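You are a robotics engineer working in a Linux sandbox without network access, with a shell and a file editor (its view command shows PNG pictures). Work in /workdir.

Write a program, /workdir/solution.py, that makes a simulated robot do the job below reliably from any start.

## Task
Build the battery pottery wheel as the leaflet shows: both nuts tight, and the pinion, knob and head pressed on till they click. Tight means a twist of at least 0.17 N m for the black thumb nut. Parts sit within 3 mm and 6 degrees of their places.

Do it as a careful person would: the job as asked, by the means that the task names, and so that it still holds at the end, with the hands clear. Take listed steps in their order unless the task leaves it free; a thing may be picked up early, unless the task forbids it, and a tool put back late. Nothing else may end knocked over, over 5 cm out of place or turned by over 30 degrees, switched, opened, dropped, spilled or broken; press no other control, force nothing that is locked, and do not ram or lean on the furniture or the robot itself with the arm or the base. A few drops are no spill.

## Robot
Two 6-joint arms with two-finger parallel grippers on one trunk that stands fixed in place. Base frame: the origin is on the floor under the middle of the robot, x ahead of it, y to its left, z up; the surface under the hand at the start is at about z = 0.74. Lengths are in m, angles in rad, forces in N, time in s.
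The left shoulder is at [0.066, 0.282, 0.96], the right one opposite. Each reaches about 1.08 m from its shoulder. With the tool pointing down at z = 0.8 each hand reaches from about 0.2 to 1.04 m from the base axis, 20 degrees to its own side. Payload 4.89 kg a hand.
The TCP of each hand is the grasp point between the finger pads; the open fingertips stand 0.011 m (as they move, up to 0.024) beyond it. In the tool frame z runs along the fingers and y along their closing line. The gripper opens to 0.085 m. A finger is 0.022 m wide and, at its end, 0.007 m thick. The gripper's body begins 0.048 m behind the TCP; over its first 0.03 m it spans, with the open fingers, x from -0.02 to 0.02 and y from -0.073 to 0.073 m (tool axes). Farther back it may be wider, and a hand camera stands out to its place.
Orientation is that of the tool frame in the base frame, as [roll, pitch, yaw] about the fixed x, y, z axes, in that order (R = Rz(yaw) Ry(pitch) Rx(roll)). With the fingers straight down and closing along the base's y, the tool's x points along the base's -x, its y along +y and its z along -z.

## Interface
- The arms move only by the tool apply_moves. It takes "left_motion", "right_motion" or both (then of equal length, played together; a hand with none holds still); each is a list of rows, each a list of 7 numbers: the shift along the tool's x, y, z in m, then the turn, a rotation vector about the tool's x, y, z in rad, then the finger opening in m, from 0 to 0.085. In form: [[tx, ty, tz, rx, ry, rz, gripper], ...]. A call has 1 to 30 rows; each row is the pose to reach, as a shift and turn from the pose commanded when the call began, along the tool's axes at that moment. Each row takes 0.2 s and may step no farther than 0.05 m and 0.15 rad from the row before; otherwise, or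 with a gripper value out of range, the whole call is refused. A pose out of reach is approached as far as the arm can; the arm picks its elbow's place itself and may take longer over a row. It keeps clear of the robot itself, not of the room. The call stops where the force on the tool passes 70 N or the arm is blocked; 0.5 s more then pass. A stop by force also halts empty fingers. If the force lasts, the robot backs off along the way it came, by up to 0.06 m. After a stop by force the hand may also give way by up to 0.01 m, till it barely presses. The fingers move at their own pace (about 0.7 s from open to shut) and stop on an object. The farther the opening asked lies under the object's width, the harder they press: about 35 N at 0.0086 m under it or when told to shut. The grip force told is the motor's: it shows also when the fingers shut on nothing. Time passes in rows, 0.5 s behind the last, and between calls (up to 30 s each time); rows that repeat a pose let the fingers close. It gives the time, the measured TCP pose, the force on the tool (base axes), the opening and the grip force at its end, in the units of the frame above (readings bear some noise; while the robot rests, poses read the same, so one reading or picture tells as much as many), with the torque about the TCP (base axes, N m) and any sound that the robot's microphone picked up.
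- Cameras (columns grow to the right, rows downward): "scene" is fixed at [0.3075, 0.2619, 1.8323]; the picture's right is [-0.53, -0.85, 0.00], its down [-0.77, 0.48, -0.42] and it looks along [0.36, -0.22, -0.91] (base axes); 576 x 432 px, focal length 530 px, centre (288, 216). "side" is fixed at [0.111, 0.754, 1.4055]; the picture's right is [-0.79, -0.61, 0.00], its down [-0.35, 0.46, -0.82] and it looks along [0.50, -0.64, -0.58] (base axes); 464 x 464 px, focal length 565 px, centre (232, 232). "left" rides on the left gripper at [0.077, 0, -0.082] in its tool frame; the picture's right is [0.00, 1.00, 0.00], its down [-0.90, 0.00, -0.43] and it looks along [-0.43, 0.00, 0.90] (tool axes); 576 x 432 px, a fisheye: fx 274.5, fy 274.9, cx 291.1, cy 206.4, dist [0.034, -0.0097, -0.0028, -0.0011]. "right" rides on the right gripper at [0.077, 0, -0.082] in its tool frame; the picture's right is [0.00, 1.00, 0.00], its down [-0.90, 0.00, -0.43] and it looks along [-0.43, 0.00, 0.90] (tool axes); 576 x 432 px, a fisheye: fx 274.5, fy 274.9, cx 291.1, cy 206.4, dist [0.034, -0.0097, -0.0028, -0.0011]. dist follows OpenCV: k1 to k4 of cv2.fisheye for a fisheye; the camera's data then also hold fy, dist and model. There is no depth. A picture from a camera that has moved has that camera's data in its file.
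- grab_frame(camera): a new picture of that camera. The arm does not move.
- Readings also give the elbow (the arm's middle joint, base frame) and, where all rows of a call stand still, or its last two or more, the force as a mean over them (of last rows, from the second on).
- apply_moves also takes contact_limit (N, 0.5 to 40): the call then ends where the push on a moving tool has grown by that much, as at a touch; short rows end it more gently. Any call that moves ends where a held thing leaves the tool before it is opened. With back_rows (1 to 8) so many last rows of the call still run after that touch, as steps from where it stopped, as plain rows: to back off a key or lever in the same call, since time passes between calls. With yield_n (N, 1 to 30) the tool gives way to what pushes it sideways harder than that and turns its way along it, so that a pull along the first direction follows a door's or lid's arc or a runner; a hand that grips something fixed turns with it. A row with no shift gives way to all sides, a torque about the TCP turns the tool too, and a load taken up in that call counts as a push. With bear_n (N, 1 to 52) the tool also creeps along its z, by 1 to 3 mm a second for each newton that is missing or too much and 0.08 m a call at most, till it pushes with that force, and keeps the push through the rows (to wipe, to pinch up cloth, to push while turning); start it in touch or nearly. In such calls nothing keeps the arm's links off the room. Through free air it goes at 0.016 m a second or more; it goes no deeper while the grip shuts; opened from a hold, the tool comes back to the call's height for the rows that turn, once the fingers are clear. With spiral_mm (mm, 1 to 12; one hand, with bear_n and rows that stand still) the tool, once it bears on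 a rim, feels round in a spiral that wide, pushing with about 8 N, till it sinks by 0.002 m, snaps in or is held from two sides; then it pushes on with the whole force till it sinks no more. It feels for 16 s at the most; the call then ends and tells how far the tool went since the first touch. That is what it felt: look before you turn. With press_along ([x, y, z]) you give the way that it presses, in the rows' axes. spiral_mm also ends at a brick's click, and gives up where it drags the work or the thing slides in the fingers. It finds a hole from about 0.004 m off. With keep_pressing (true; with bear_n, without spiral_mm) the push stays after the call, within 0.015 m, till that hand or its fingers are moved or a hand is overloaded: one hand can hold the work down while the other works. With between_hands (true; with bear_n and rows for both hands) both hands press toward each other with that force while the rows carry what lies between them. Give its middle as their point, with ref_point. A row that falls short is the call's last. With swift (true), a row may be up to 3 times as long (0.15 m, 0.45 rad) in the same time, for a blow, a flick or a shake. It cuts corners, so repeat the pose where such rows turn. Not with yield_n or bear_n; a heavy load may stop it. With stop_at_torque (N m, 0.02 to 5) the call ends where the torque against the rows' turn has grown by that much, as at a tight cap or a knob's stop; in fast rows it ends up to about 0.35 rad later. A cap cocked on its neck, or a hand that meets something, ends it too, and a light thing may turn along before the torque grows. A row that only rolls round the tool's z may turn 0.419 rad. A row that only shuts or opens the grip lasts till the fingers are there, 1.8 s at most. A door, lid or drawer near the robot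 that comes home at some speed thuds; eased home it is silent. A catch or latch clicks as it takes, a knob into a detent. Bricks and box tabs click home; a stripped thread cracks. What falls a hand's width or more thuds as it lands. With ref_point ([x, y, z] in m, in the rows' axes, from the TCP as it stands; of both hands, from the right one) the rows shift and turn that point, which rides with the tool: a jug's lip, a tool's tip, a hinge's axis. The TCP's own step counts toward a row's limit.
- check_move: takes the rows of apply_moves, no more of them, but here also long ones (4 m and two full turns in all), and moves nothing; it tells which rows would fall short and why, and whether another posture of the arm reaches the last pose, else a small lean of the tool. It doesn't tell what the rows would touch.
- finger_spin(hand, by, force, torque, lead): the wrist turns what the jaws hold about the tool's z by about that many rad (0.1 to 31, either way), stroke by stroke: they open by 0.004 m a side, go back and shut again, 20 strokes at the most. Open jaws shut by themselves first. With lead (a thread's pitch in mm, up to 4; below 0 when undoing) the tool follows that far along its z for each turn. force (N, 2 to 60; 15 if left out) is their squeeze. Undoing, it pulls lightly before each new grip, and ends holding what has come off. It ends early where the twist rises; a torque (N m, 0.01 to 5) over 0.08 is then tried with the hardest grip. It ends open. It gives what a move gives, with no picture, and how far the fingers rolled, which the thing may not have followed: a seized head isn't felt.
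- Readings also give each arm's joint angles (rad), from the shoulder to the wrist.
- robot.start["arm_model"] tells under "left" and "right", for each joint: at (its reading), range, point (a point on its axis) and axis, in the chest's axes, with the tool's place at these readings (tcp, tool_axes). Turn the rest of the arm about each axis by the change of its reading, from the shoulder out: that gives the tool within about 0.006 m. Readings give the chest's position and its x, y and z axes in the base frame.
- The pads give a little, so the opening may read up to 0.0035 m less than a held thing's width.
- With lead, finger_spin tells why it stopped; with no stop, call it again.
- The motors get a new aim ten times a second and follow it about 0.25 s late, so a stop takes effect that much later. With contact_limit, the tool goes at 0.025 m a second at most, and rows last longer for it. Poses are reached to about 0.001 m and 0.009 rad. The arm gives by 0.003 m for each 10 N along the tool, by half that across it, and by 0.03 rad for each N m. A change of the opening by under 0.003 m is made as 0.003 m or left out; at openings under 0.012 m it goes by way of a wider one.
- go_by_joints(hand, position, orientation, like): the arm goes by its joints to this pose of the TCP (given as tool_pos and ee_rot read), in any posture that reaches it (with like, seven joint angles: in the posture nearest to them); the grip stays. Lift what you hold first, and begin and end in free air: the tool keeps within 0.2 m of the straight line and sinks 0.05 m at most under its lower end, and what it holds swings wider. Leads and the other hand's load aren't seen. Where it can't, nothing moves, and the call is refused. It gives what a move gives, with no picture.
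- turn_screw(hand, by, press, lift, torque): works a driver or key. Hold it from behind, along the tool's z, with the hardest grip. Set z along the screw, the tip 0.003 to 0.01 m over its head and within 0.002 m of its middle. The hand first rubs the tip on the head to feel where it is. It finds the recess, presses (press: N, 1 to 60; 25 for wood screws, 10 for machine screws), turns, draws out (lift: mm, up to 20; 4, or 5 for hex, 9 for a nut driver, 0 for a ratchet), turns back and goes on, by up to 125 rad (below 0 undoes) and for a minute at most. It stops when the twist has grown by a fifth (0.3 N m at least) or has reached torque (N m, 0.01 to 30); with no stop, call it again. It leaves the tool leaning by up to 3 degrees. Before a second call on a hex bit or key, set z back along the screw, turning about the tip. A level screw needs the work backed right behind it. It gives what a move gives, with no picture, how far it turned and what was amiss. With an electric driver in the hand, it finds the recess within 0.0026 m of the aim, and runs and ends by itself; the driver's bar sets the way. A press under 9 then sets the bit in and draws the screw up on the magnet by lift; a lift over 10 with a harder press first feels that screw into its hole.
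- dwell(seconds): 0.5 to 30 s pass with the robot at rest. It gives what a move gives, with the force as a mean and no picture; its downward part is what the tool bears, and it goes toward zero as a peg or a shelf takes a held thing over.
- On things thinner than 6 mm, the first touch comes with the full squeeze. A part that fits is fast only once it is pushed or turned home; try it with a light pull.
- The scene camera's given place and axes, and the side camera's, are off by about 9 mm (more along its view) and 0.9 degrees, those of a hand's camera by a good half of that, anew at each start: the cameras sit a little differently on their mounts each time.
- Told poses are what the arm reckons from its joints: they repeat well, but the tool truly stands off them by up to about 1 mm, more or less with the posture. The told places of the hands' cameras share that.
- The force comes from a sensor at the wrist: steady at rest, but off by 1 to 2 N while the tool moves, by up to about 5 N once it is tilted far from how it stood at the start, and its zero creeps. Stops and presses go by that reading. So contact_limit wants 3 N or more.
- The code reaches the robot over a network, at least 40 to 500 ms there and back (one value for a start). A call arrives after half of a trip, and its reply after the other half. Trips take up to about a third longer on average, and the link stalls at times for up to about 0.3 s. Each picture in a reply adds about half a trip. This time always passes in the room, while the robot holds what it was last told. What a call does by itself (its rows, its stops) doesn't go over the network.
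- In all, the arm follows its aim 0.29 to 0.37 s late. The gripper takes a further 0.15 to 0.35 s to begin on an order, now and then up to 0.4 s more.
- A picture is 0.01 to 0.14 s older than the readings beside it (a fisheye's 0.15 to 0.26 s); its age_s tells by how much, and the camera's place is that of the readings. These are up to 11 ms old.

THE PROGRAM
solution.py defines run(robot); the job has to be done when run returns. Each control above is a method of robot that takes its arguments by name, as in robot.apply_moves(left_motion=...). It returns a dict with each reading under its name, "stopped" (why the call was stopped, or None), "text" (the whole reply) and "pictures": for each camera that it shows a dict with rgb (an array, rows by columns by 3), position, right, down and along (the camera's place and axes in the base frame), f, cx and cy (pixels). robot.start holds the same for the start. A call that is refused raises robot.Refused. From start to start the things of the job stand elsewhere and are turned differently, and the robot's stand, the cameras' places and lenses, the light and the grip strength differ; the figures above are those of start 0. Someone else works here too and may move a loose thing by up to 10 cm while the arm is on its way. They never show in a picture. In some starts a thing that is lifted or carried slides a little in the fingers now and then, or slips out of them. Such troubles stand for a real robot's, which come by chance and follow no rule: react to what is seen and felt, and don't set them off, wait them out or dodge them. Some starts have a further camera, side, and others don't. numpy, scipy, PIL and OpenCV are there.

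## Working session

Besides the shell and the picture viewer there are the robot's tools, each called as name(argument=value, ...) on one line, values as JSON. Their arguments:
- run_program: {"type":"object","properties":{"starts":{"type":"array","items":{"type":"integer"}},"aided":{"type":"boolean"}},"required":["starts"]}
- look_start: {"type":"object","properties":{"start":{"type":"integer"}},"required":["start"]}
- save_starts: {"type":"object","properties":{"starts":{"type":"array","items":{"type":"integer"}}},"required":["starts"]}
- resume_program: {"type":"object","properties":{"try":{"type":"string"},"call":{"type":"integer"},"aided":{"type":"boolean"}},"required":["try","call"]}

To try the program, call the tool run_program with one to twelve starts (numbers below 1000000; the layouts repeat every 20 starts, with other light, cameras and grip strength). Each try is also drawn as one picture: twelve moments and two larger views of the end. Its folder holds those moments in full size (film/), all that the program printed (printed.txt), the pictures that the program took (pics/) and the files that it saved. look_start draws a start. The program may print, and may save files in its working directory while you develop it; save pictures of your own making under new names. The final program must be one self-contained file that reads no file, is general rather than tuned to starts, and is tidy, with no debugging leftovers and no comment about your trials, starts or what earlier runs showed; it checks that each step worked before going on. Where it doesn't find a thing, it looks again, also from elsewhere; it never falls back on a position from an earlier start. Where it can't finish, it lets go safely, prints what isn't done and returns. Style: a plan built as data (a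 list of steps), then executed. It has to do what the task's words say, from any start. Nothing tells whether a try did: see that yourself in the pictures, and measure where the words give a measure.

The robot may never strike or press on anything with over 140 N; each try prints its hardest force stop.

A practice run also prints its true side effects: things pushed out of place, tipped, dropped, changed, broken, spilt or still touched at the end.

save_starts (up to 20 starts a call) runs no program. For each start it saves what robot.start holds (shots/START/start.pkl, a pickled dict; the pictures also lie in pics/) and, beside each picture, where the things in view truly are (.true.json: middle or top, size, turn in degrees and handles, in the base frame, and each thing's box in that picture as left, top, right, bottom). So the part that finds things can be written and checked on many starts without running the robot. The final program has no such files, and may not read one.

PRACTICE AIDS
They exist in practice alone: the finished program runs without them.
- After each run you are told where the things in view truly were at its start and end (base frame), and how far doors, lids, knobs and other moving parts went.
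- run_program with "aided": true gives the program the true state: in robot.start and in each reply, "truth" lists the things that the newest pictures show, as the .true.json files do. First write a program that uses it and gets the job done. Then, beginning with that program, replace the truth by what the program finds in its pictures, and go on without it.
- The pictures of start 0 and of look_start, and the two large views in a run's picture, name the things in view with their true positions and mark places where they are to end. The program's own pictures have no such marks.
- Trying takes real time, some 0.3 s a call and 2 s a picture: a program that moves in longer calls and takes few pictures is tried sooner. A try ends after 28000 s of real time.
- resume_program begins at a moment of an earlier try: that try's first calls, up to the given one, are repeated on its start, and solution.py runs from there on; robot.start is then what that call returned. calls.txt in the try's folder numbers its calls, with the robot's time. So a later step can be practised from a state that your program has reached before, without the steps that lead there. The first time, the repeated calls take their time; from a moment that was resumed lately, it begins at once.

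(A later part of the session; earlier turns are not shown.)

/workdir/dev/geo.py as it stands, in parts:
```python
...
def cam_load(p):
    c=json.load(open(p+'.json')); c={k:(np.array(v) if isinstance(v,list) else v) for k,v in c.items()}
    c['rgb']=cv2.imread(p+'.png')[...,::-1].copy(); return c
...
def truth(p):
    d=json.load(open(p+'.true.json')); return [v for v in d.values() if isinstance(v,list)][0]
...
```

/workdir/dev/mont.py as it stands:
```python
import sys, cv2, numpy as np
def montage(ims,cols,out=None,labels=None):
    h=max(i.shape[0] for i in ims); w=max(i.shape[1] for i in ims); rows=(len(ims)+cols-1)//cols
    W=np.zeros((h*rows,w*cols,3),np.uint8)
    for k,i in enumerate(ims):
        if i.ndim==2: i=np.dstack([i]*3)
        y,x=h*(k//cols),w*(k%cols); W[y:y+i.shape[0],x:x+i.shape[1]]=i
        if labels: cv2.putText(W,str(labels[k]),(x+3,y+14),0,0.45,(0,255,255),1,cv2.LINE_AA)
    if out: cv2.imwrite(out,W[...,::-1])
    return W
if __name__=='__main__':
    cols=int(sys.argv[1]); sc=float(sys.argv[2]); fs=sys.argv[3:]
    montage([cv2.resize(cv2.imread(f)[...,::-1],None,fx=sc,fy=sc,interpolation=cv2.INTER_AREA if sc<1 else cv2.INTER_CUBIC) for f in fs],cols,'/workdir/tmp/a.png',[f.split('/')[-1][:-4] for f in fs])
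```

View /workdir/tmp/a.png

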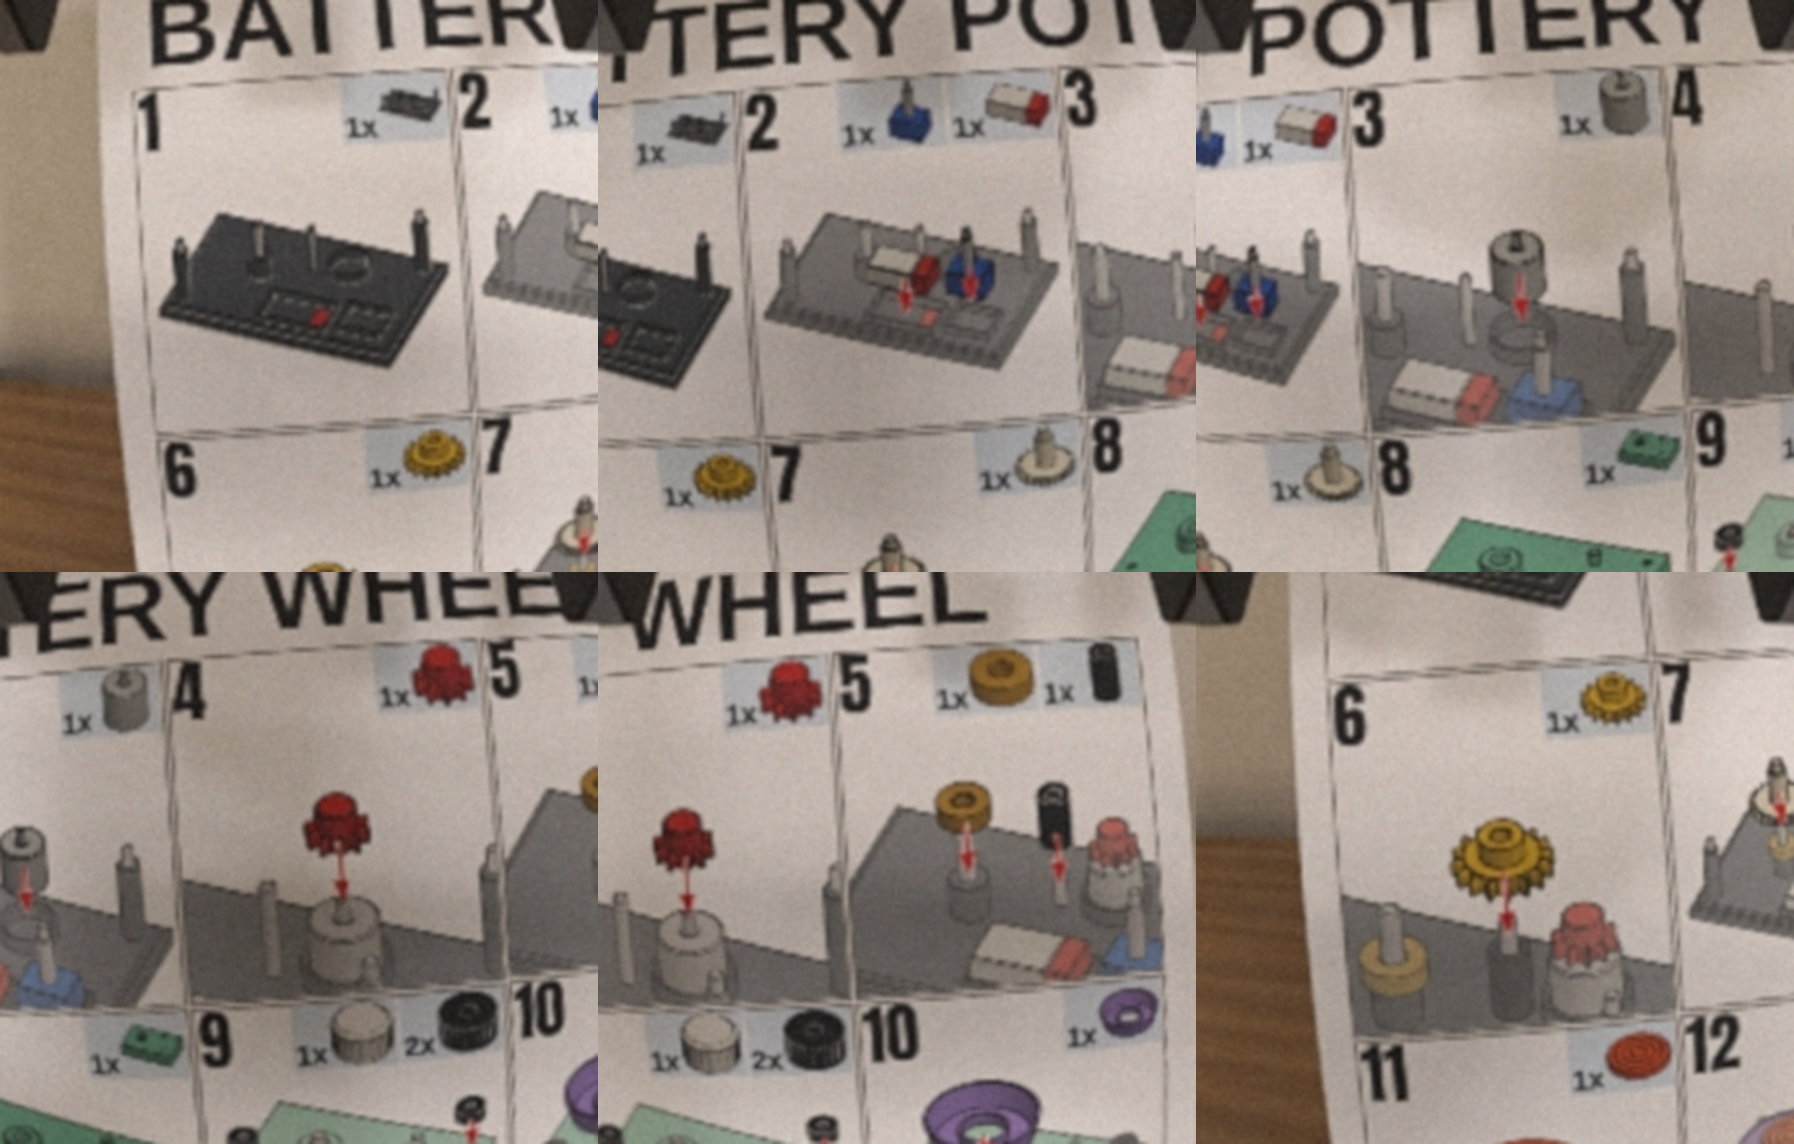

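View /workdir/tmp/b.png

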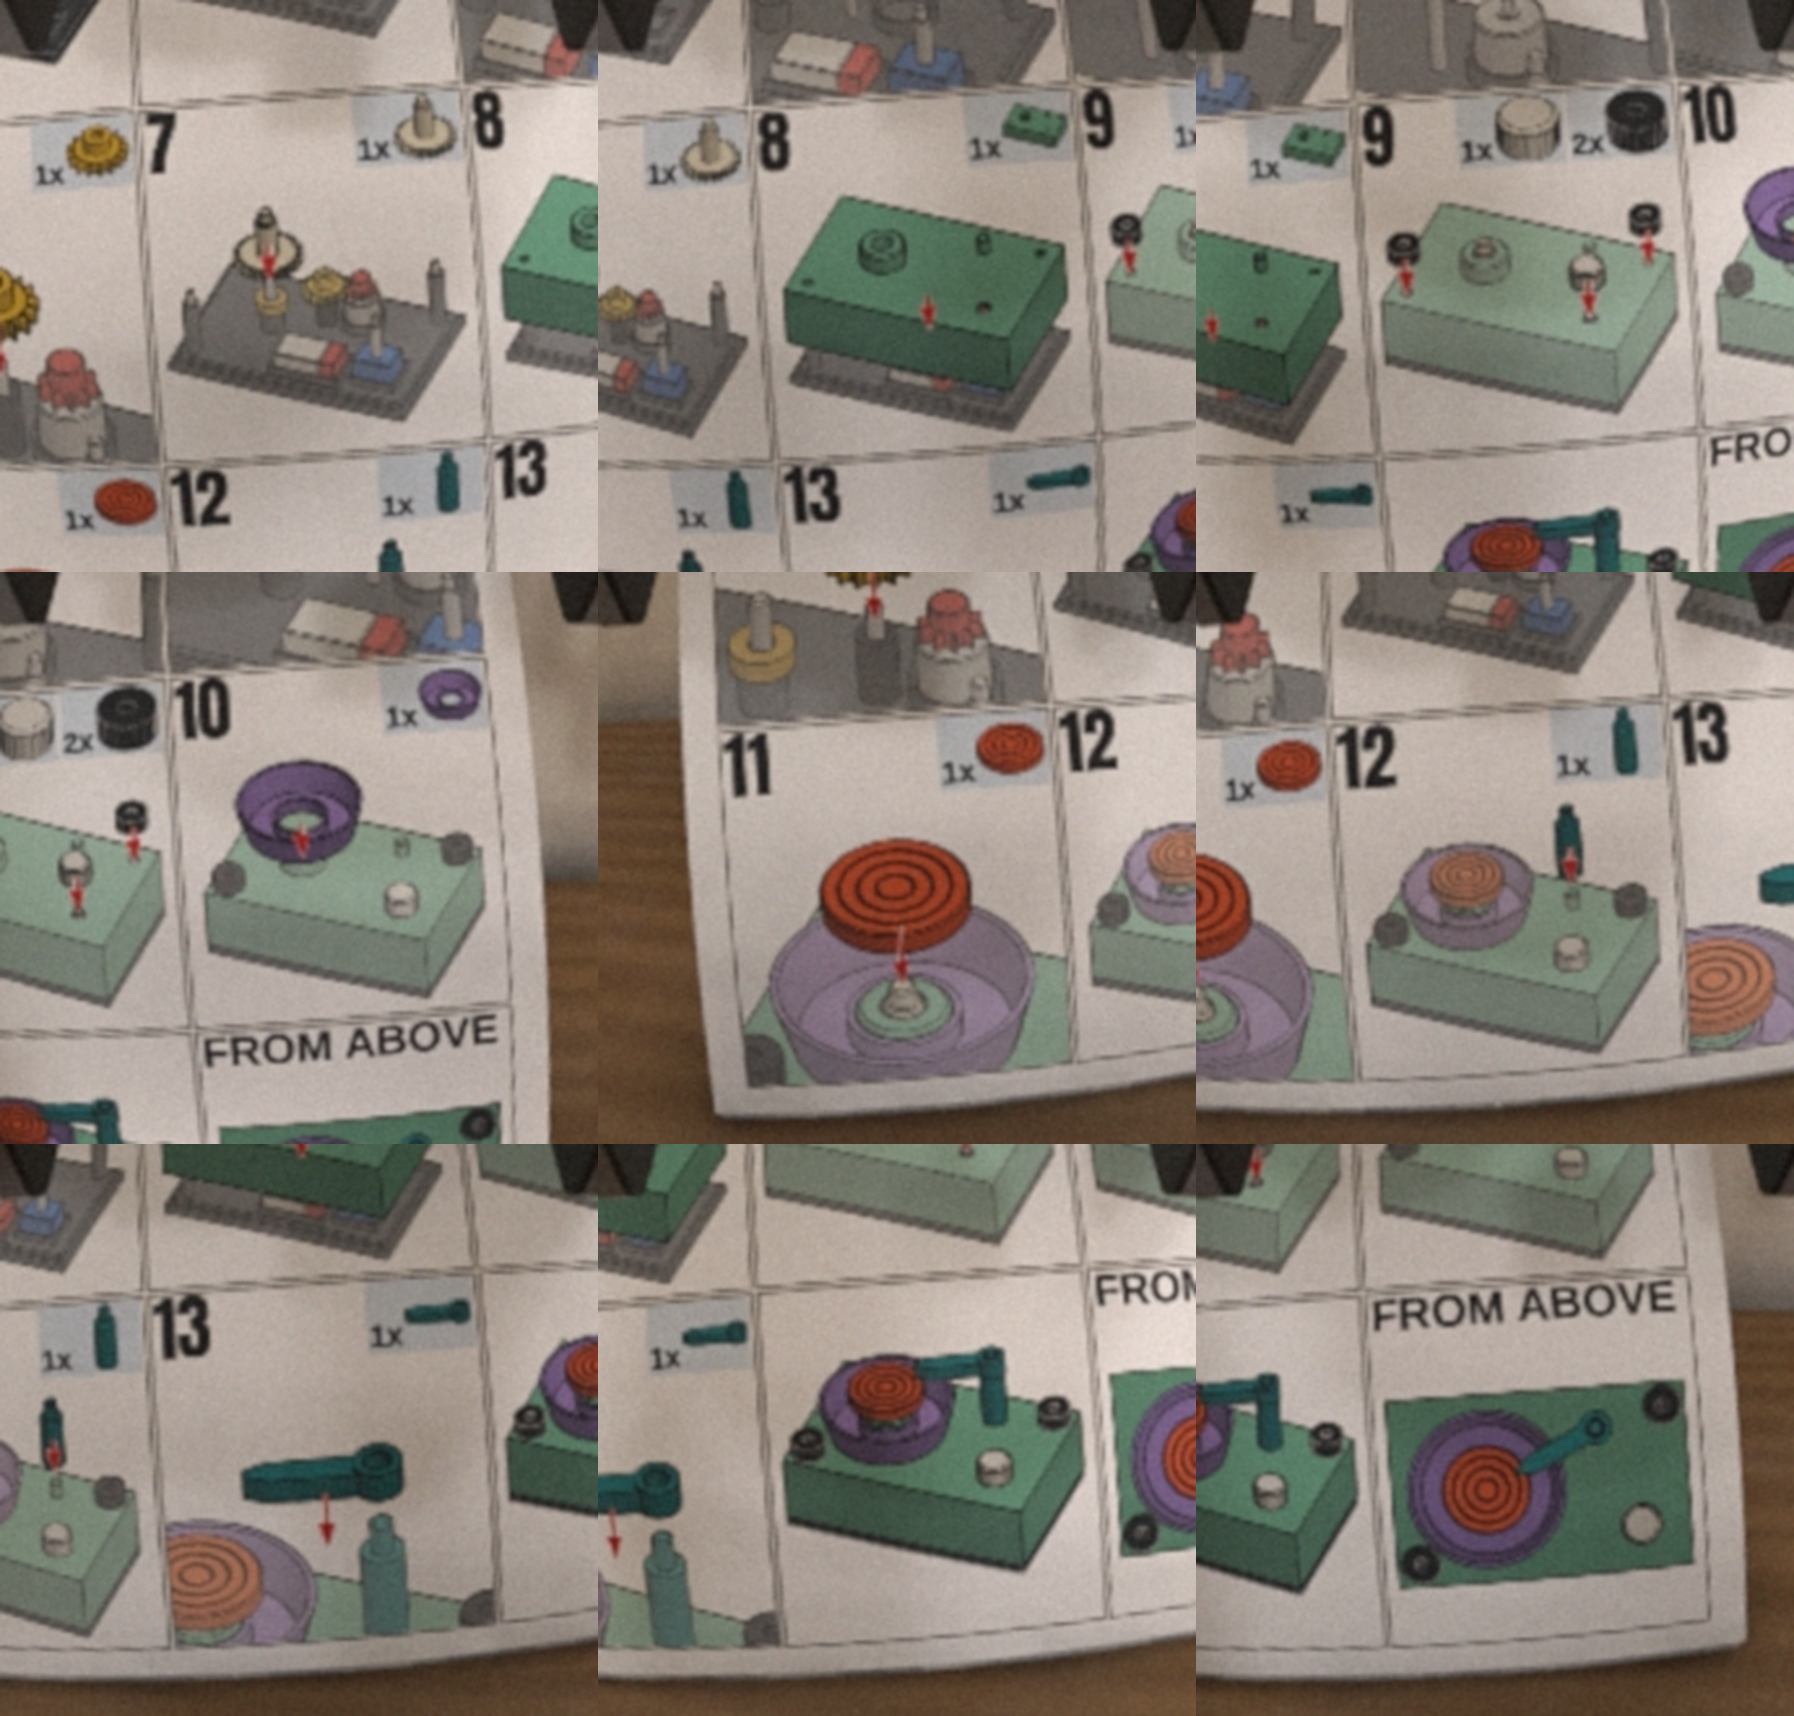

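```bash
cd /workdir
cat > dev/arm.py <<'E'
import numpy as np
from scipy.spatial.transform import Rotation as Rot
def rv(w):
    t=np.linalg.norm(w)
    if t<1e-12: return np.eye(3)
    k=np.asarray(w)/t; K=np.array([[0,-k[2],k[1]],[k[2],0,-k[0]],[-k[1],k[0],0]])
    return np.eye(3)+np.sin(t)*K+(1-np.cos(t))*K@K
class Arm:
    def __init__(s,start,n):
        m=start['arm_model'][n]; s.j=[0,1,3,4,5,6]
        s.at=np.array(m['at'])[s.j]; s.pt=np.array(m['point'])[s.j]+start['chest position']; s.ax=np.array(m['axis'])[s.j]; s.rng=np.array(m['range'])[s.j]
        s.tcp=np.array(m['tcp'])+start['chest position']; s.R=np.array(m['tool_axes']).T
    def fk(s,q):
        R=np.eye(3);t=np.zeros(3);P=[];A=[]
        for i in range(6):
            P.append(R@s.pt[i]+t);A.append(R@s.ax[i]); r=rv(s.ax[i]*(q[i]-s.at[i])); t=t+R@(s.pt[i]-r@s.pt[i]); R=R@r
        return R@s.tcp+t,R@s.R,np.array(P),np.array(A)
    def ik(s,p,R,q=None):
        q=s.at.copy() if q is None else q.copy()
        for _ in range(60):
            t,r,P,A=s.fk(q); e=np.r_[p-t,Rot.from_matrix(R@r.T).as_rotvec()]
            if np.abs(e).max()<1e-4: return q
            J=np.r_[np.cross(A,t-P).T,A.T]; d=J.T@np.linalg.solve(J@J.T+1e-4*np.eye(6),e)
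            q=np.clip(q+d*min(1,0.3/np.abs(d).max()),s.rng[:,0],s.rng[:,1])
        return None
DOWN=np.diag([-1.,1,-1])
E
cd dev; python3 -c "
from arm import *; from geo import *
s=pickle.load(open('../shots/0/start.pkl','rb'))
for n in ['left','right']:
  a=Arm(s,n)
  for z in (0.76,0.85,0.95,1.05):
    for ang in (0,0.6):
      sg=1 if n=='left' else -1
      for r in np.arange(0.8,1.1,0.002):
        p=np.array([0.06+r*np.cos(ang),sg*(0.42-r*np.sin(ang)),z])
        q=a.ik(p,DOWN)
        if q is None: break
        ql=q
      print(n,z,ang,round(r,3),ql.round(2))
for i in range(20):
  seen={}
  for c in ['scene','right','left','side']:
    for x in truth(f'../shots/{i}/pics/000_{c}'): seen[(x['name'],tuple(x['centre']))]=x
  o=[]
  for x in seen.values():
    c=x['centre']; l=np.hypot(c[0]-.06,c[1]-.42); r=np.hypot(c[0]-.06,c[1]+.42)
    if x['name']=='wheel chassis': ch=(round(l,2),round(r,2))
    elif l>0.9: o.append('R:'+x['name'].split()[-1])
    elif r>0.9: o.append('L:'+x['name'].split()[-1])
  print(i,*map(float,ch),' '.join(sorted(o)))
"
```

```text
left 0.76 0 0.926 [-0.15  1.46  0.13  1.59  1.57 -0.15]
left 0.76 0.6 0.926 [0.45 1.46 0.13 1.59 1.57 0.45]
left 0.85 0 0.918 [-0.15  1.39  0.05  1.43  1.57 -0.15]
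left 0.85 0.6 0.918 [0.45 1.38 0.05 1.43 1.57 0.45]
left 0.95 0 0.894 [-0.15  1.22  0.12  1.35  1.57 -0.15]
left 0.95 0.6 0.894 [0.45 1.22 0.12 1.35 1.57 0.45]
left 1.05 0 0.858 [-0.16  1.1   0.1   1.21  1.57 -0.16]
left 1.05 0.6 0.858 [0.44 1.1  0.11 1.21 1.57 0.44]
right 0.76 0 0.926 [-0.15  1.46  0.13  1.59  1.57 -0.15]
right 0.76 0.6 0.926 [0.45 1.46 0.13 1.59 1.57 0.45]
right 0.85 0 0.918 [-0.15  1.39  0.04  1.43  1.57 -0.15]
right 0.85 0.6 0.918 [0.45 1.39 0.05 1.43 1.57 0.45]
right 0.95 0 0.894 [-0.15  1.22  0.12  1.35  1.57 -0.15]
right 0.95 0.6 0.894 [0.45 1.22 0.12 1.35 1.57 0.45]
right 1.05 0 0.858 [-0.16  1.1   0.1   1.2   1.57 -0.16]
right 1.05 0.6 0.858 [0.44 1.1  0.1  1.21 1.57 0.44]
0 0.6 0.73 L:control L:cover R:arm R:pan
1 0.73 0.89 L:control L:knob L:motor L:pack L:pinion R:arm R:cover R:gear R:pan
2 0.79 0.73 L:cover L:knob R:arm R:bearing R:gear R:nut R:nut R:pan R:post R:sleeve
3 0.76 0.81 L:bearing L:cover L:motor L:pack R:gear R:pan R:post
4 0.78 0.92 L:control L:cover L:motor L:pack L:pinion L:sleeve R:arm R:pan R:post
5 0.86 0.83 L:control L:cover L:gear L:motor R:arm R:gear R:nut R:pan R:sleeve
6 0.8 0.85 L:control L:cover L:motor R:nut R:pan R:post R:sleeve
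7 0.78 0.95 L:control L:cover L:gear L:knob L:pack L:pinion R:bearing R:pan
8 0.67 0.72 L:cover R:nut R:pan R:post
9 0.8 0.84 L:control L:cover L:gear L:motor R:arm R:bearing R:nut R:pan R:post R:sleeve
10 0.55 0.76 L:control L:cover L:knob L:motor L:pack L:pinion L:post
11 0.71 0.82 L:control L:cover L:knob L:pack L:pinion R:arm R:gear R:pan
12 0.75 0.87 L:control L:cover L:knob L:pack L:sleeve R:nut R:pan R:post
13 0.79 0.81 L:control L:cover L:pack L:pinion R:arm R:gear R:pan R:sleeve
14 0.64 0.69 L:cover L:knob L:motor L:pack L:pinion R:pan
15 0.83 0.87 L:control L:cover R:arm R:bearing R:gear R:nut R:pan R:post
16 0.77 0.91 L:cover L:knob L:motor L:pack L:pinion R:pan
17 0.8 0.87 L:control L:cover L:pack L:pinion R:nut R:pan R:post
18 0.77 0.83 L:control L:cover L:knob L:motor L:pack R:bearing R:gear R:nut R:pan R:pinion R:post
19 0.75 0.88 L:cover L:gear L:knob L:pinion R:arm R:bearing R:pan
```

```bash
cd /workdir/dev; python3 -c "
from geo import *; from mont import montage
ims=[];lab=[]
for i in range(20):
  for n in ('left','right'):
    c=cam_load(f'../shots/{i}/pics/000_{n}'); ims.append(cv2.resize(c['rgb'][250:350,125:215],None,fx=2,fy=2,interpolation=cv2.INTER_NEAREST)); lab.append(f'{i}{n[0]}')
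    if n=='left': print(i,c['f'],c['fy'],c['cx'],c['cy'],c['dist'],end=' | ')
  from scipy.spatial.transform import Rotation as Rot
  s=pickle.load(open(f'../shots/{i}/start.pkl','rb')); R=Rot.from_euler('xyz',s['right_ee_rot'])
  print(R.inv().apply(c['position']-s['right_tool_pos']).round(4),R.inv().apply(c['along']).round(4))
montage(ims,10,'../tmp/a.png',lab)
"
```

```text
0 274.5 274.9 291.1 206.4 [ 0.034  -0.0097 -0.0028 -0.0011] | [ 0.0775 -0.0005 -0.0809] [-0.4307  0.001   0.9025]
1 274.5 274.9 291.1 206.4 [ 0.034  -0.0097 -0.0028 -0.0011] | [ 0.0769  0.0008 -0.081 ] [-4.300e-01  7.000e-04  9.029e-01]
2 274.5 274.9 291.1 206.4 [ 0.034  -0.0097 -0.0028 -0.0011] | [ 0.076  -0.0004 -0.0808] [-0.431  -0.0013  0.9024]
3 274.5 274.9 291.1 206.4 [ 0.034  -0.0097 -0.0028 -0.0011] | [ 0.078  -0.0003 -0.0807] [-4.317e-01  2.000e-04  9.020e-01]
4 274.5 274.9 291.1 206.4 [ 0.034  -0.0097 -0.0028 -0.0011] | [ 0.077  -0.0008 -0.0811] [-0.4295 -0.0015  0.9031]
5 274.5 274.9 291.1 206.4 [ 0.034  -0.0097 -0.0028 -0.0011] | [ 0.0759  0.0004 -0.0807] [-0.4298 -0.0033  0.9029]
6 274.5 274.9 291.1 206.4 [ 0.034  -0.0097 -0.0028 -0.0011] | [ 0.0767 -0.0008 -0.0804] [-0.4312 -0.0016  0.9022]
7 274.5 274.9 291.1 206.4 [ 0.034  -0.0097 -0.0028 -0.0011] | [ 0.0777  0.0004 -0.0806] [-4.304e-01 -6.000e-04  9.027e-01]
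8 274.5 274.9 291.1 206.4 [ 0.034  -0.0097 -0.0028 -0.0011] | [ 0.0775 -0.0007 -0.0807] [-4.302e-01  8.000e-04  9.028e-01]
9 274.5 274.9 291.1 206.4 [ 0.034  -0.0097 -0.0028 -0.0011] | [ 0.0761 -0.     -0.0809] [-4.305e-01 -2.000e-04  9.027e-01]
10 274.5 274.9 291.1 206.4 [ 0.034  -0.0097 -0.0028 -0.0011] | [ 0.0779 -0.0004 -0.0804] [-0.4305  0.0011  0.9026]
11 274.5 274.9 291.1 206.4 [ 0.034  -0.0097 -0.0028 -0.0011] | [ 0.0763 -0.0004 -0.0805] [-4.291e-01 -1.000e-04  9.032e-01]
12 274.5 274.9 291.1 206.4 [ 0.034  -0.0097 -0.0028 -0.0011] | [ 0.075  -0.0011 -0.0789] [-0.4295  0.0026  0.9031]
13 274.5 274.9 291.1 206.4 [ 0.034  -0.0097 -0.0028 -0.0011] | [ 0.076  -0.0005 -0.0807] [-4.319e-01 -3.000e-04  9.019e-01]
14 274.5 274.9 291.1 206.4 [ 0.034  -0.0097 -0.0028 -0.0011] | [ 0.0763 -0.0004 -0.081 ] [-0.4312 -0.001   0.9022]
15 274.5 274.9 291.1 206.4 [ 0.034  -0.0097 -0.0028 -0.0011] | [ 0.0764  0.0007 -0.0807] [-4.306e-01  9.000e-04  9.025e-01]
16 274.5 274.9 291.1 206.4 [ 0.034  -0.0097 -0.0028 -0.0011] | [ 0.0767 -0.001  -0.0805] [-4.304e-01  5.000e-04  9.026e-01]
17 274.5 274.9 291.1 206.4 [ 0.034  -0.0097 -0.0028 -0.0011] | [ 0.0774  0.0001 -0.0813] [-0.4306  0.002   0.9026]
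18 274.5 274.9 291.1 206.4 [ 0.034  -0.0097 -0.0028 -0.0011] | [ 0.0777 -0.0003 -0.081 ] [-4.300e-01 -7.000e-04  9.028e-01]
19 274.5 274.9 291.1 206.4 [ 0.034  -0.0097 -0.0028 -0.0011] | [ 0.0776 -0.0005 -0.0808] [-0.432  -0.0014  0.9019]
```

View /workdir/tmp/a.png

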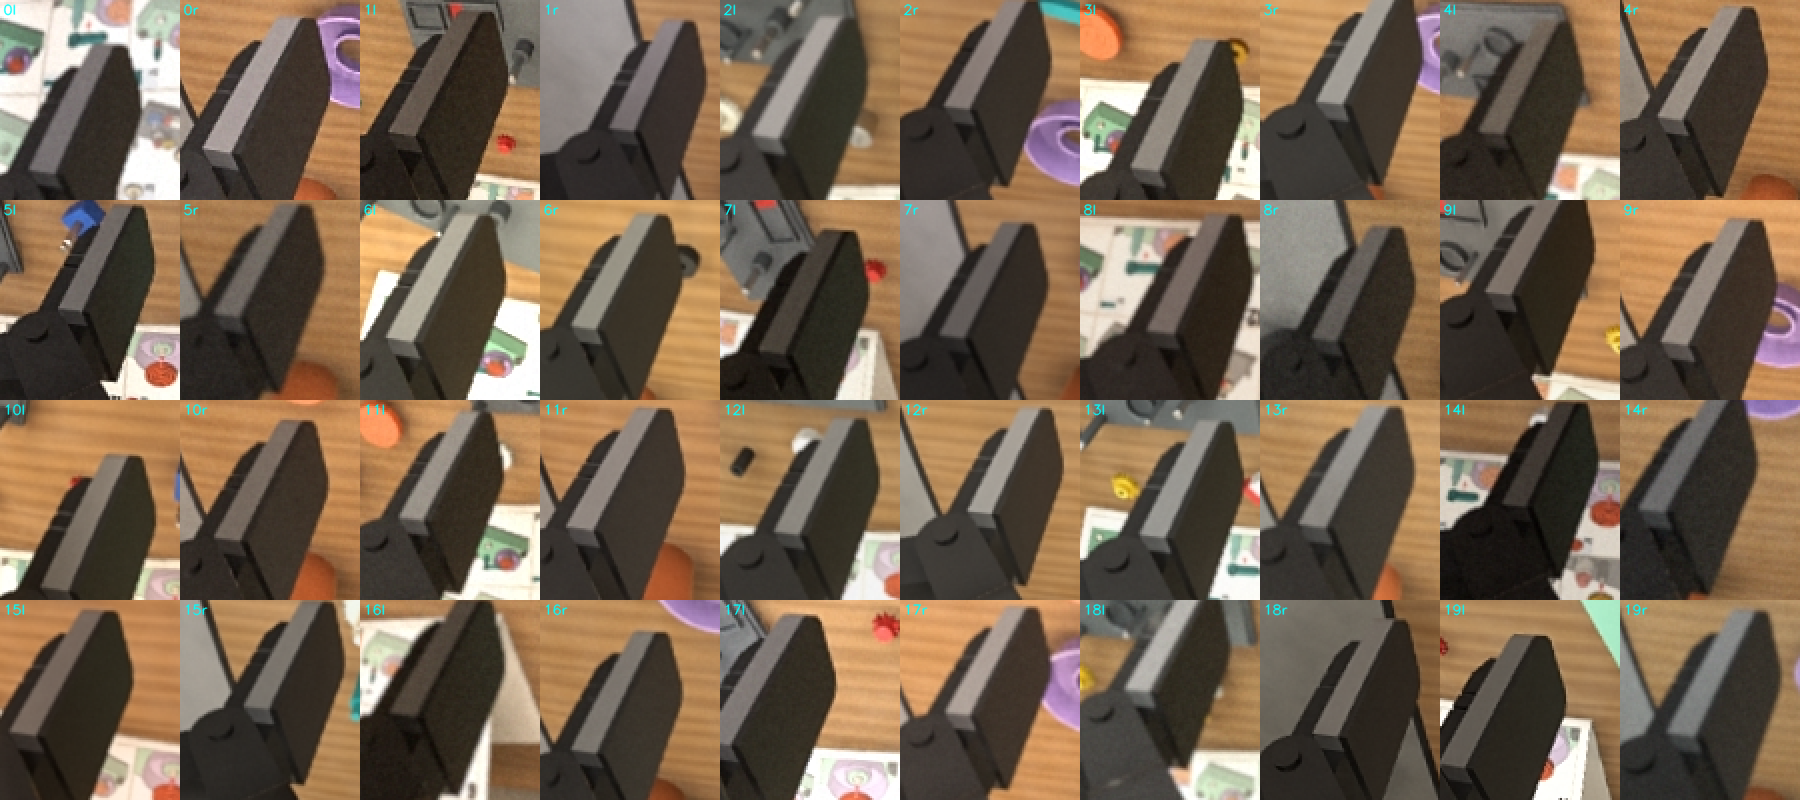

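```bash
cd /workdir; cat > dev/xlib.py <<'E'
import numpy as np, os, pickle, sys
from scipy.spatial.transform import Rotation as Rot
sys.path.insert(0,'/workdir/dev')
from arm import *
LOG=[]
def save(): pickle.dump(LOG,open('log.pkl','wb'))
class Hand:
    def __init__(s,robot,name):
        s.r=robot; s.n=name; s.read(robot.start); s.sync(); s.g=robot.start[name+'_gripper_width']; s.g=min(s.g,0.085)
        if 'arm_model' in robot.start: s.arm=Arm(robot.start,name)
    def read(s,o):
        s.o=o; s.mp=np.array(o[s.n+'_tool_pos']); s.mR=Rot.from_euler('xyz',o[s.n+'_ee_rot']).as_matrix(); s.q=np.array(o[s.n+'_joint angles'])[[0,1,3,4,5,6]]
    def sync(s): s.p=s.mp.copy(); s.R=s.mR.copy()
    def go(s,p,R=None,step=0.045,hold=0,**kw):
        R=s.R if R is None else R; p=np.array(p,float)
        while True:
            d=s.R.T@(p-s.p); w=Rot.from_matrix(s.R.T@R).as_rotvec()
            n=int(max(1,np.ceil(np.linalg.norm(d)/step),np.ceil(np.linalg.norm(w)/0.14)))
            m=min(n,30-hold)
            rows=[[float(v) for v in list(d*k/n)+list(w*k/n)+[s.g]] for k in list(range(1,m+1))+[m]*hold]
            o=s.r.apply_moves(**{s.n+'_motion':rows},**kw); s.read(o)
            s.p=s.p+s.R@d*m/n; s.R=s.R@rv(w*m/n)
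            if o['stopped']: print('STOP',o['stopped']); s.sync()
            if n==m or o['stopped']: return o
    def err(s): return ((s.mp-s.p)*1000).round(1), (Rot.from_matrix(s.mR@s.R.T).as_rotvec()*1000).round(1)
    def snap(s,tag):
        g=s.r.grab_frame(camera=s.n); c=g['pictures'][s.n]
        LOG.append(dict(tag=tag,hand=s.n,cam=c,p=s.p.copy(),R=s.R.copy(),mp=s.mp.copy(),mR=s.mR.copy(),q=s.q.copy(),w=s.o[s.n+'_gripper_width'],truth=g.get('truth')))
        return c
def pose(yaw,tilt=0,roll=0):
    """yaw: heading in which the camera looks; tilt>0 leans the fingers that way"""
    return rv([0,0,yaw])@rv([0,-tilt,0])@rv([roll,0,0])@DOWN
CAMP=np.array([0.077,0,-0.081]); CAMZ=np.array([-0.4305,0,0.9026])
def aim(target,dist,R): return np.array(target)-R@(CAMZ*dist+CAMP)
def truth_all(robot): return {(t['name'],tuple(t['centre'])):t for t in robot.start['truth']}
E
cat > solution.py <<'E'
import sys; sys.path.insert(0,'/workdir/dev')
from xlib import *
def run(robot):
    print(robot.start['truth'])
    T=list(truth_all(robot).values())
    L=Hand(robot,'left'); R=Hand(robot,'right')
    get=lambda n:[t for t in T if t['name']==n][0]
    ch=np.array(get('wheel chassis')['centre']); ch[2]=0.76
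    cv=np.array(get('green wheel cover')['centre']); cv[2]=0.79
    def visit(H,tgt,dist,Rm,tag):
        p=aim(tgt,dist,Rm)
        if H.arm.ik(p,Rm,H.q) is None: print('unreach',tag); return
        H.go(p,Rm,hold=1); c=H.snap(tag)
        print(tag,*H.err(),(H.mR.T@(c['position']-H.mp)*1000).round(1),(H.mR.T@c['along']).round(4), H.o[H.n+'_force'])
    d=np.radians
    R.go([0.45,-0.45,1.02])
    for yaw in (0,45,90,135,100,50,-10,-45,-90,-135):
        for tilt,dist in ((0,0.24),(20,0.22),(-22,0.22)):
            visit(L,ch,dist,pose(d(yaw),d(tilt)),f'ch {yaw} {tilt}')
    L.go(L.p+[0,0,0.06],pose(d(-60)))
    for yaw in (-90,-45,0,45,90):
        for tilt,dist in ((0,0.22),(25,0.22),(-22,0.2)):
            visit(L,cv,dist,pose(d(yaw),d(tilt)),f'cv {yaw} {tilt}')
    save()
E
```

```text
(no output)
```

run_program(starts=[12], aided=true)

```text
start 12: the program ran to its end; ended at 125 s after 90 calls; force stops 0; side effects: none; picture: runs/003_start12/film.png
truly, at the start (base frame, m): wheel chassis middle [0.747, 0.117, 0.776], turned -92.0 degrees; battery pack middle [0.723, 0.31, 0.749], turned 173.0 degrees; blue speed control middle [0.664, 0.369, 0.77], turned -95.0 degrees; motor middle [0.57, 0.043, 0.758], turned 62.0 degrees; black spacer sleeve middle [0.874, 0.053, 0.754], turned 141.0 degrees; brass thrust bearing middle [0.634, 0.208, 0.744], turned 1.0 degrees; yellow idler gear middle [0.576, 0.11, 0.748], turned -11.0 degrees; spindle gear middle [0.701, -0.066, 0.763], turned 35.0 degrees; green wheel cover middle [0.841, 0.469, 0.775], turned -137.0 degrees; purple slip pan middle [0.851, -0.22, 0.753], turned 127.0 degrees; teal guide post middle [0.61, -0.321, 0.771], turned 9.0 degrees; teal guide arm middle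 [0.685, -0.181, 0.747], turned -104.0 degrees; red pinion middle [0.593, 0.278, 0.748], turned 107.0 degrees; black thumb nut middle [0.572, 0.217, 0.746], turned 161.0 degrees; black thumb nut middle [0.664, -0.276, 0.746], turned -63.0 degrees; white speed knob middle [0.852, 0.128, 0.748], turned -30.0 degrees
truly, at the end (base frame, m): wheel chassis middle [0.747, 0.117, 0.776], turned -92.0 degrees; battery pack middle [0.723, 0.31, 0.749], turned 173.0 degrees; blue speed control middle [0.664, 0.369, 0.77], turned -95.0 degrees; motor middle [0.57, 0.043, 0.758], turned 62.0 degrees; black spacer sleeve middle [0.874, 0.053, 0.754], turned 141.0 degrees; brass thrust bearing middle [0.634, 0.208, 0.744], turned 1.0 degrees; yellow idler gear middle [0.576, 0.11, 0.748], turned -11.0 degrees; spindle gear middle [0.701, -0.066, 0.763], turned 35.0 degrees; green wheel cover middle [0.841, 0.469, 0.775], turned -137.0 degrees; purple slip pan middle [0.851, -0.22, 0.753], turned 127.0 degrees; teal guide post middle [0.61, -0.321, 0.771], turned 9.0 degrees; teal guide arm middle [0.685, -0.181, 0.747], turned -104.0 degrees; red pinion middle [0.593, 0.278, 0.748], turned 107.0 degrees; black thumb nut middle [0.572, 0.217, 0.746], turned 161.0 degrees; black thumb nut middle [0.664, -0.276, 0.746], turned -63.0 degrees; white speed knob middle [0.852, 0.128, 0.748], turned -30.0 degrees
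 -45 20 [-0.1 -0.1  0.1] [ 1.8 -1.7  2.7] [ 77.1  -0.2 -81.6] [-4.290e-01  4.000e-04  9.032e-01] [-0.9, 0.6, 0.4]
ch -45 -22 [-0.5 -0.2  0.4] [-2.4 -0.4  2.4] [ 77.2   0.  -81.6] [-4.302e-01  3.000e-04  9.027e-01] [1.4, 0.5, -0.5]
ch -90 0 [-0.8 -0.3  1.3] [ 2.  -5.6 -3.8] [ 77.   -0.3 -81. ] [-4.296e-01 -9.000e-04  9.031e-01] [-0.2, 0.0, 0.2]
ch -90 20 [-0.4 -0.5  0.6] [ 2.1  0.4 -3.9] [ 77.   -0.1 -81.3] [-4.300e-01  9.000e-04  9.027e-01] [-1.0, 0.4, 1.2]
ch -90 -22 [-0.2  0.1  0.8] [ 2.  -1.5 -0.4] [ 76.6  -0.9 -82.2] [-4.310e-01  5.000e-04  9.023e-01] [0.5, 0.3, -0.6]
ch -135 0 [-0.5 -0.6  0.3] [-3.3 -6.1 -3.4] [ 77.   -0.4 -81.9] [-4.309e-01  3.000e-04  9.025e-01] [-0.3, 0.6, 0.0]
ch -135 20 [-0.   0.1  0.3] [ 1.1 -1.9  4.8] [ 76.6  -0.3 -81.7] [-4.306e-01 -5.000e-04  9.025e-01] [0.0, 0.5, 0.3]
ch -135 -22 [-0.1  0.2  0.7] [-3.8 -1.  -1.7] [ 76.7  -0.2 -81.8] [-0.4302 -0.0012  0.9027] [0.5, 1.1, -0.9]
cv -90 0 [-0.7  0.4  0.4] [-0.   1.6  0.2] [ 76.4  -0.3 -82. ] [-4.280e-01  7.000e-04  9.037e-01] [0.4, -0.4, 0.1]
cv -90 25 [-0.2 -0.2  0.4] [ 0.3 -5.1  0.6] [ 76.9  -0.3 -81.9] [-4.293e-01  6.000e-04  9.032e-01] [-0.7, 0.2, 0.6]
cv -90 -22 [-0.3 -0.8  0.5] [ 0.  -1.5  3.6] [ 77.4   0.1 -81.4] [-4.296e-01 -9.000e-04  9.030e-01] [0.8, 0.2, -1.5]
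cv -45 0 [ 0.4 -0.   0.5] [-4.  -1.7 -1.2] [ 77.2  -0.3 -81.6] [-4.294e-01 -4.000e-04  9.032e-01] [0.8, 0.9, 0.2]
cv -45 25 [0.2 0.5 0.7] [ 3.2 -2.7 -3.3] [ 77.2  -1.3 -81.8] [-0.429   0.0023  0.9033] [-0.9, 0.9, 0.5]
cv -45 -22 [-0.9  0.3 -0.1] [-1.7  0.4 -2.6] [ 77.1  -0.5 -81.7] [-4.311e-01  3.000e-04  9.023e-01] [0.7, 0.0, 0.1]
cv 0 0 [-0.4 -0.3  0.5] [ 0.4  3.  -1.6] [ 77.1   0.  -81.8] [-0.4294  0.0014  0.9031] [0.8, 0.2, -0.3]
cv 0 25 [-0.3 -0.1  0.7] [ 3.3  0.3 -2.1] [ 76.9  -0.1 -81.6] [-0.4289  0.0014  0.9034] [-0.2, 1.2, -0.4]
unreach cv 0 -22
cv 45 0 [-0.9 -0.1  0.5] [ 4.   1.1 -1.8] [ 77.    0.4 -81.5] [-4.302e-01  8.000e-04  9.028e-01] [-0.8, 0.2, 0.0]
cv 45 25 [-0.1  0.1  0.3] [ 0.8 -1.6 -4.1] [ 77.2   0.1 -82. ] [-0.4303  0.0033  0.9027] [0.5, 0.1, -0.7]
cv 45 -22 [-0.7 -0.3  0.1] [ 2.4 -0.4 -2.4] [ 77.    0.2 -82. ] [-4.291e-01  3.000e-04  9.033e-01] [0.2, -0.6, 1.2]
cv 90 0 [-0.4 -0.4  0.8] [-1.  -1.6 -2.2] [ 76.6   0.5 -81.3] [-4.302e-01  5.000e-04  9.027e-01] [0.1, 0.5, 0.2]
cv 90 25 [-0.7 -0.2  1. ] [-1.3 -6.  -1. ] [ 76.9   0.1 -81.7] [-0.4303  0.001   0.9027] [0.8, 0.4, -0.9]
cv 90 -22 [-0.4  0.3  0.9] [ 2.   1.5 -1.8] [ 76.8   0.3 -81.5] [-4.301e-01  9.000e-04  9.029e-01] [-0.4, 0.1, 0.6]
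```

```bash
cd /workdir; head -c 2600 runs/003_start12/printed.txt | tail -c 600; cat > tmp/v.py <<'E'
import sys; sys.path.insert(0,'/workdir/dev')
from geo import *; from mont import montage
L=pickle.load(open('/workdir/runs/003_start12/log.pkl','rb'))
for i,l in enumerate(L): print(i,l['tag'],end='; ')
sel=[0,1,2,7,8,22]
montage([cv2.resize(L[i]['cam']['rgb'][60:330,120:460],None,fx=1.8,fy=1.8,interpolation=cv2.INTER_CUBIC) for i in sel],3,'/workdir/tmp/a.png',[L[i]['tag'] for i in sel])
E
python3 tmp/v.py
```

```text
0, 'foot_top_z': [0.74, 0.753]}, {'name': 'black thumb nut', 'centre': [0.664, -0.276, 0.746], 'size': [0.025, 0.025, 0.013], 'yaw': -63.0, 'tilt': 0, 'foot_top_z': [0.74, 0.753]}, {'name': 'white speed knob', 'centre': [0.852, 0.128, 0.748], 'size': [0.026, 0.026, 0.016], 'yaw': -30.0, 'tilt': 0, 'foot_top_z': [0.74, 0.756]}]
ch 0 0 [-0.6 -0.2  0.1] [-0.4  2.   0.6] [ 76.9   0.4 -81.5] [-0.4309  0.001   0.9024] [0.5, 0.3, -0.2]
ch 0 20 [ 0.3 -0.6  0.1] [ 1.5 -2.9 -0. ] [ 77.4   0.1 -81.8] [-0.4305  0.0012  0.9027] [-0.4, 0.3, 0.2]
ch 0 -22 [-0.1 -0.1  0.2] [ 1.5 -2.  -0. ] [ 77.3   0.5 -81.9]0 ch 0 0; 1 ch 0 20; 2 ch 0 -22; 3 ch 45 0; 4 ch 45 20; 5 ch 45 -22; 6 ch 90 0; 7 ch 90 20; 8 ch 90 -22; 9 ch 135 0; 10 ch 135 20; 11 ch 135 -22; 12 ch 100 0; 13 ch 100 20; 14 ch 100 -22; 15 ch 50 0; 16 ch 50 20; 17 ch 50 -22; 18 ch -10 0; 19 ch -10 20; 20 ch -10 -22; 21 ch -45 0; 22 ch -45 20; 23 ch -45 -22; 24 ch -90 0; 25 ch -90 20; 26 ch -90 -22; 27 ch -135 0; 28 ch -135 20; 29 ch -135 -22; 30 cv -90 0; 31 cv -90 25; 32 cv -90 -22; 33 cv -45 0; 34 cv -45 25; 35 cv -45 -22; 36 cv 0 0; 37 cv 0 25; 38 cv 45 0; 39 cv 45 25; 40 cv 45 -22; 41 cv 90 0; 42 cv 90 25; 43 cv 90 -22; 
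```

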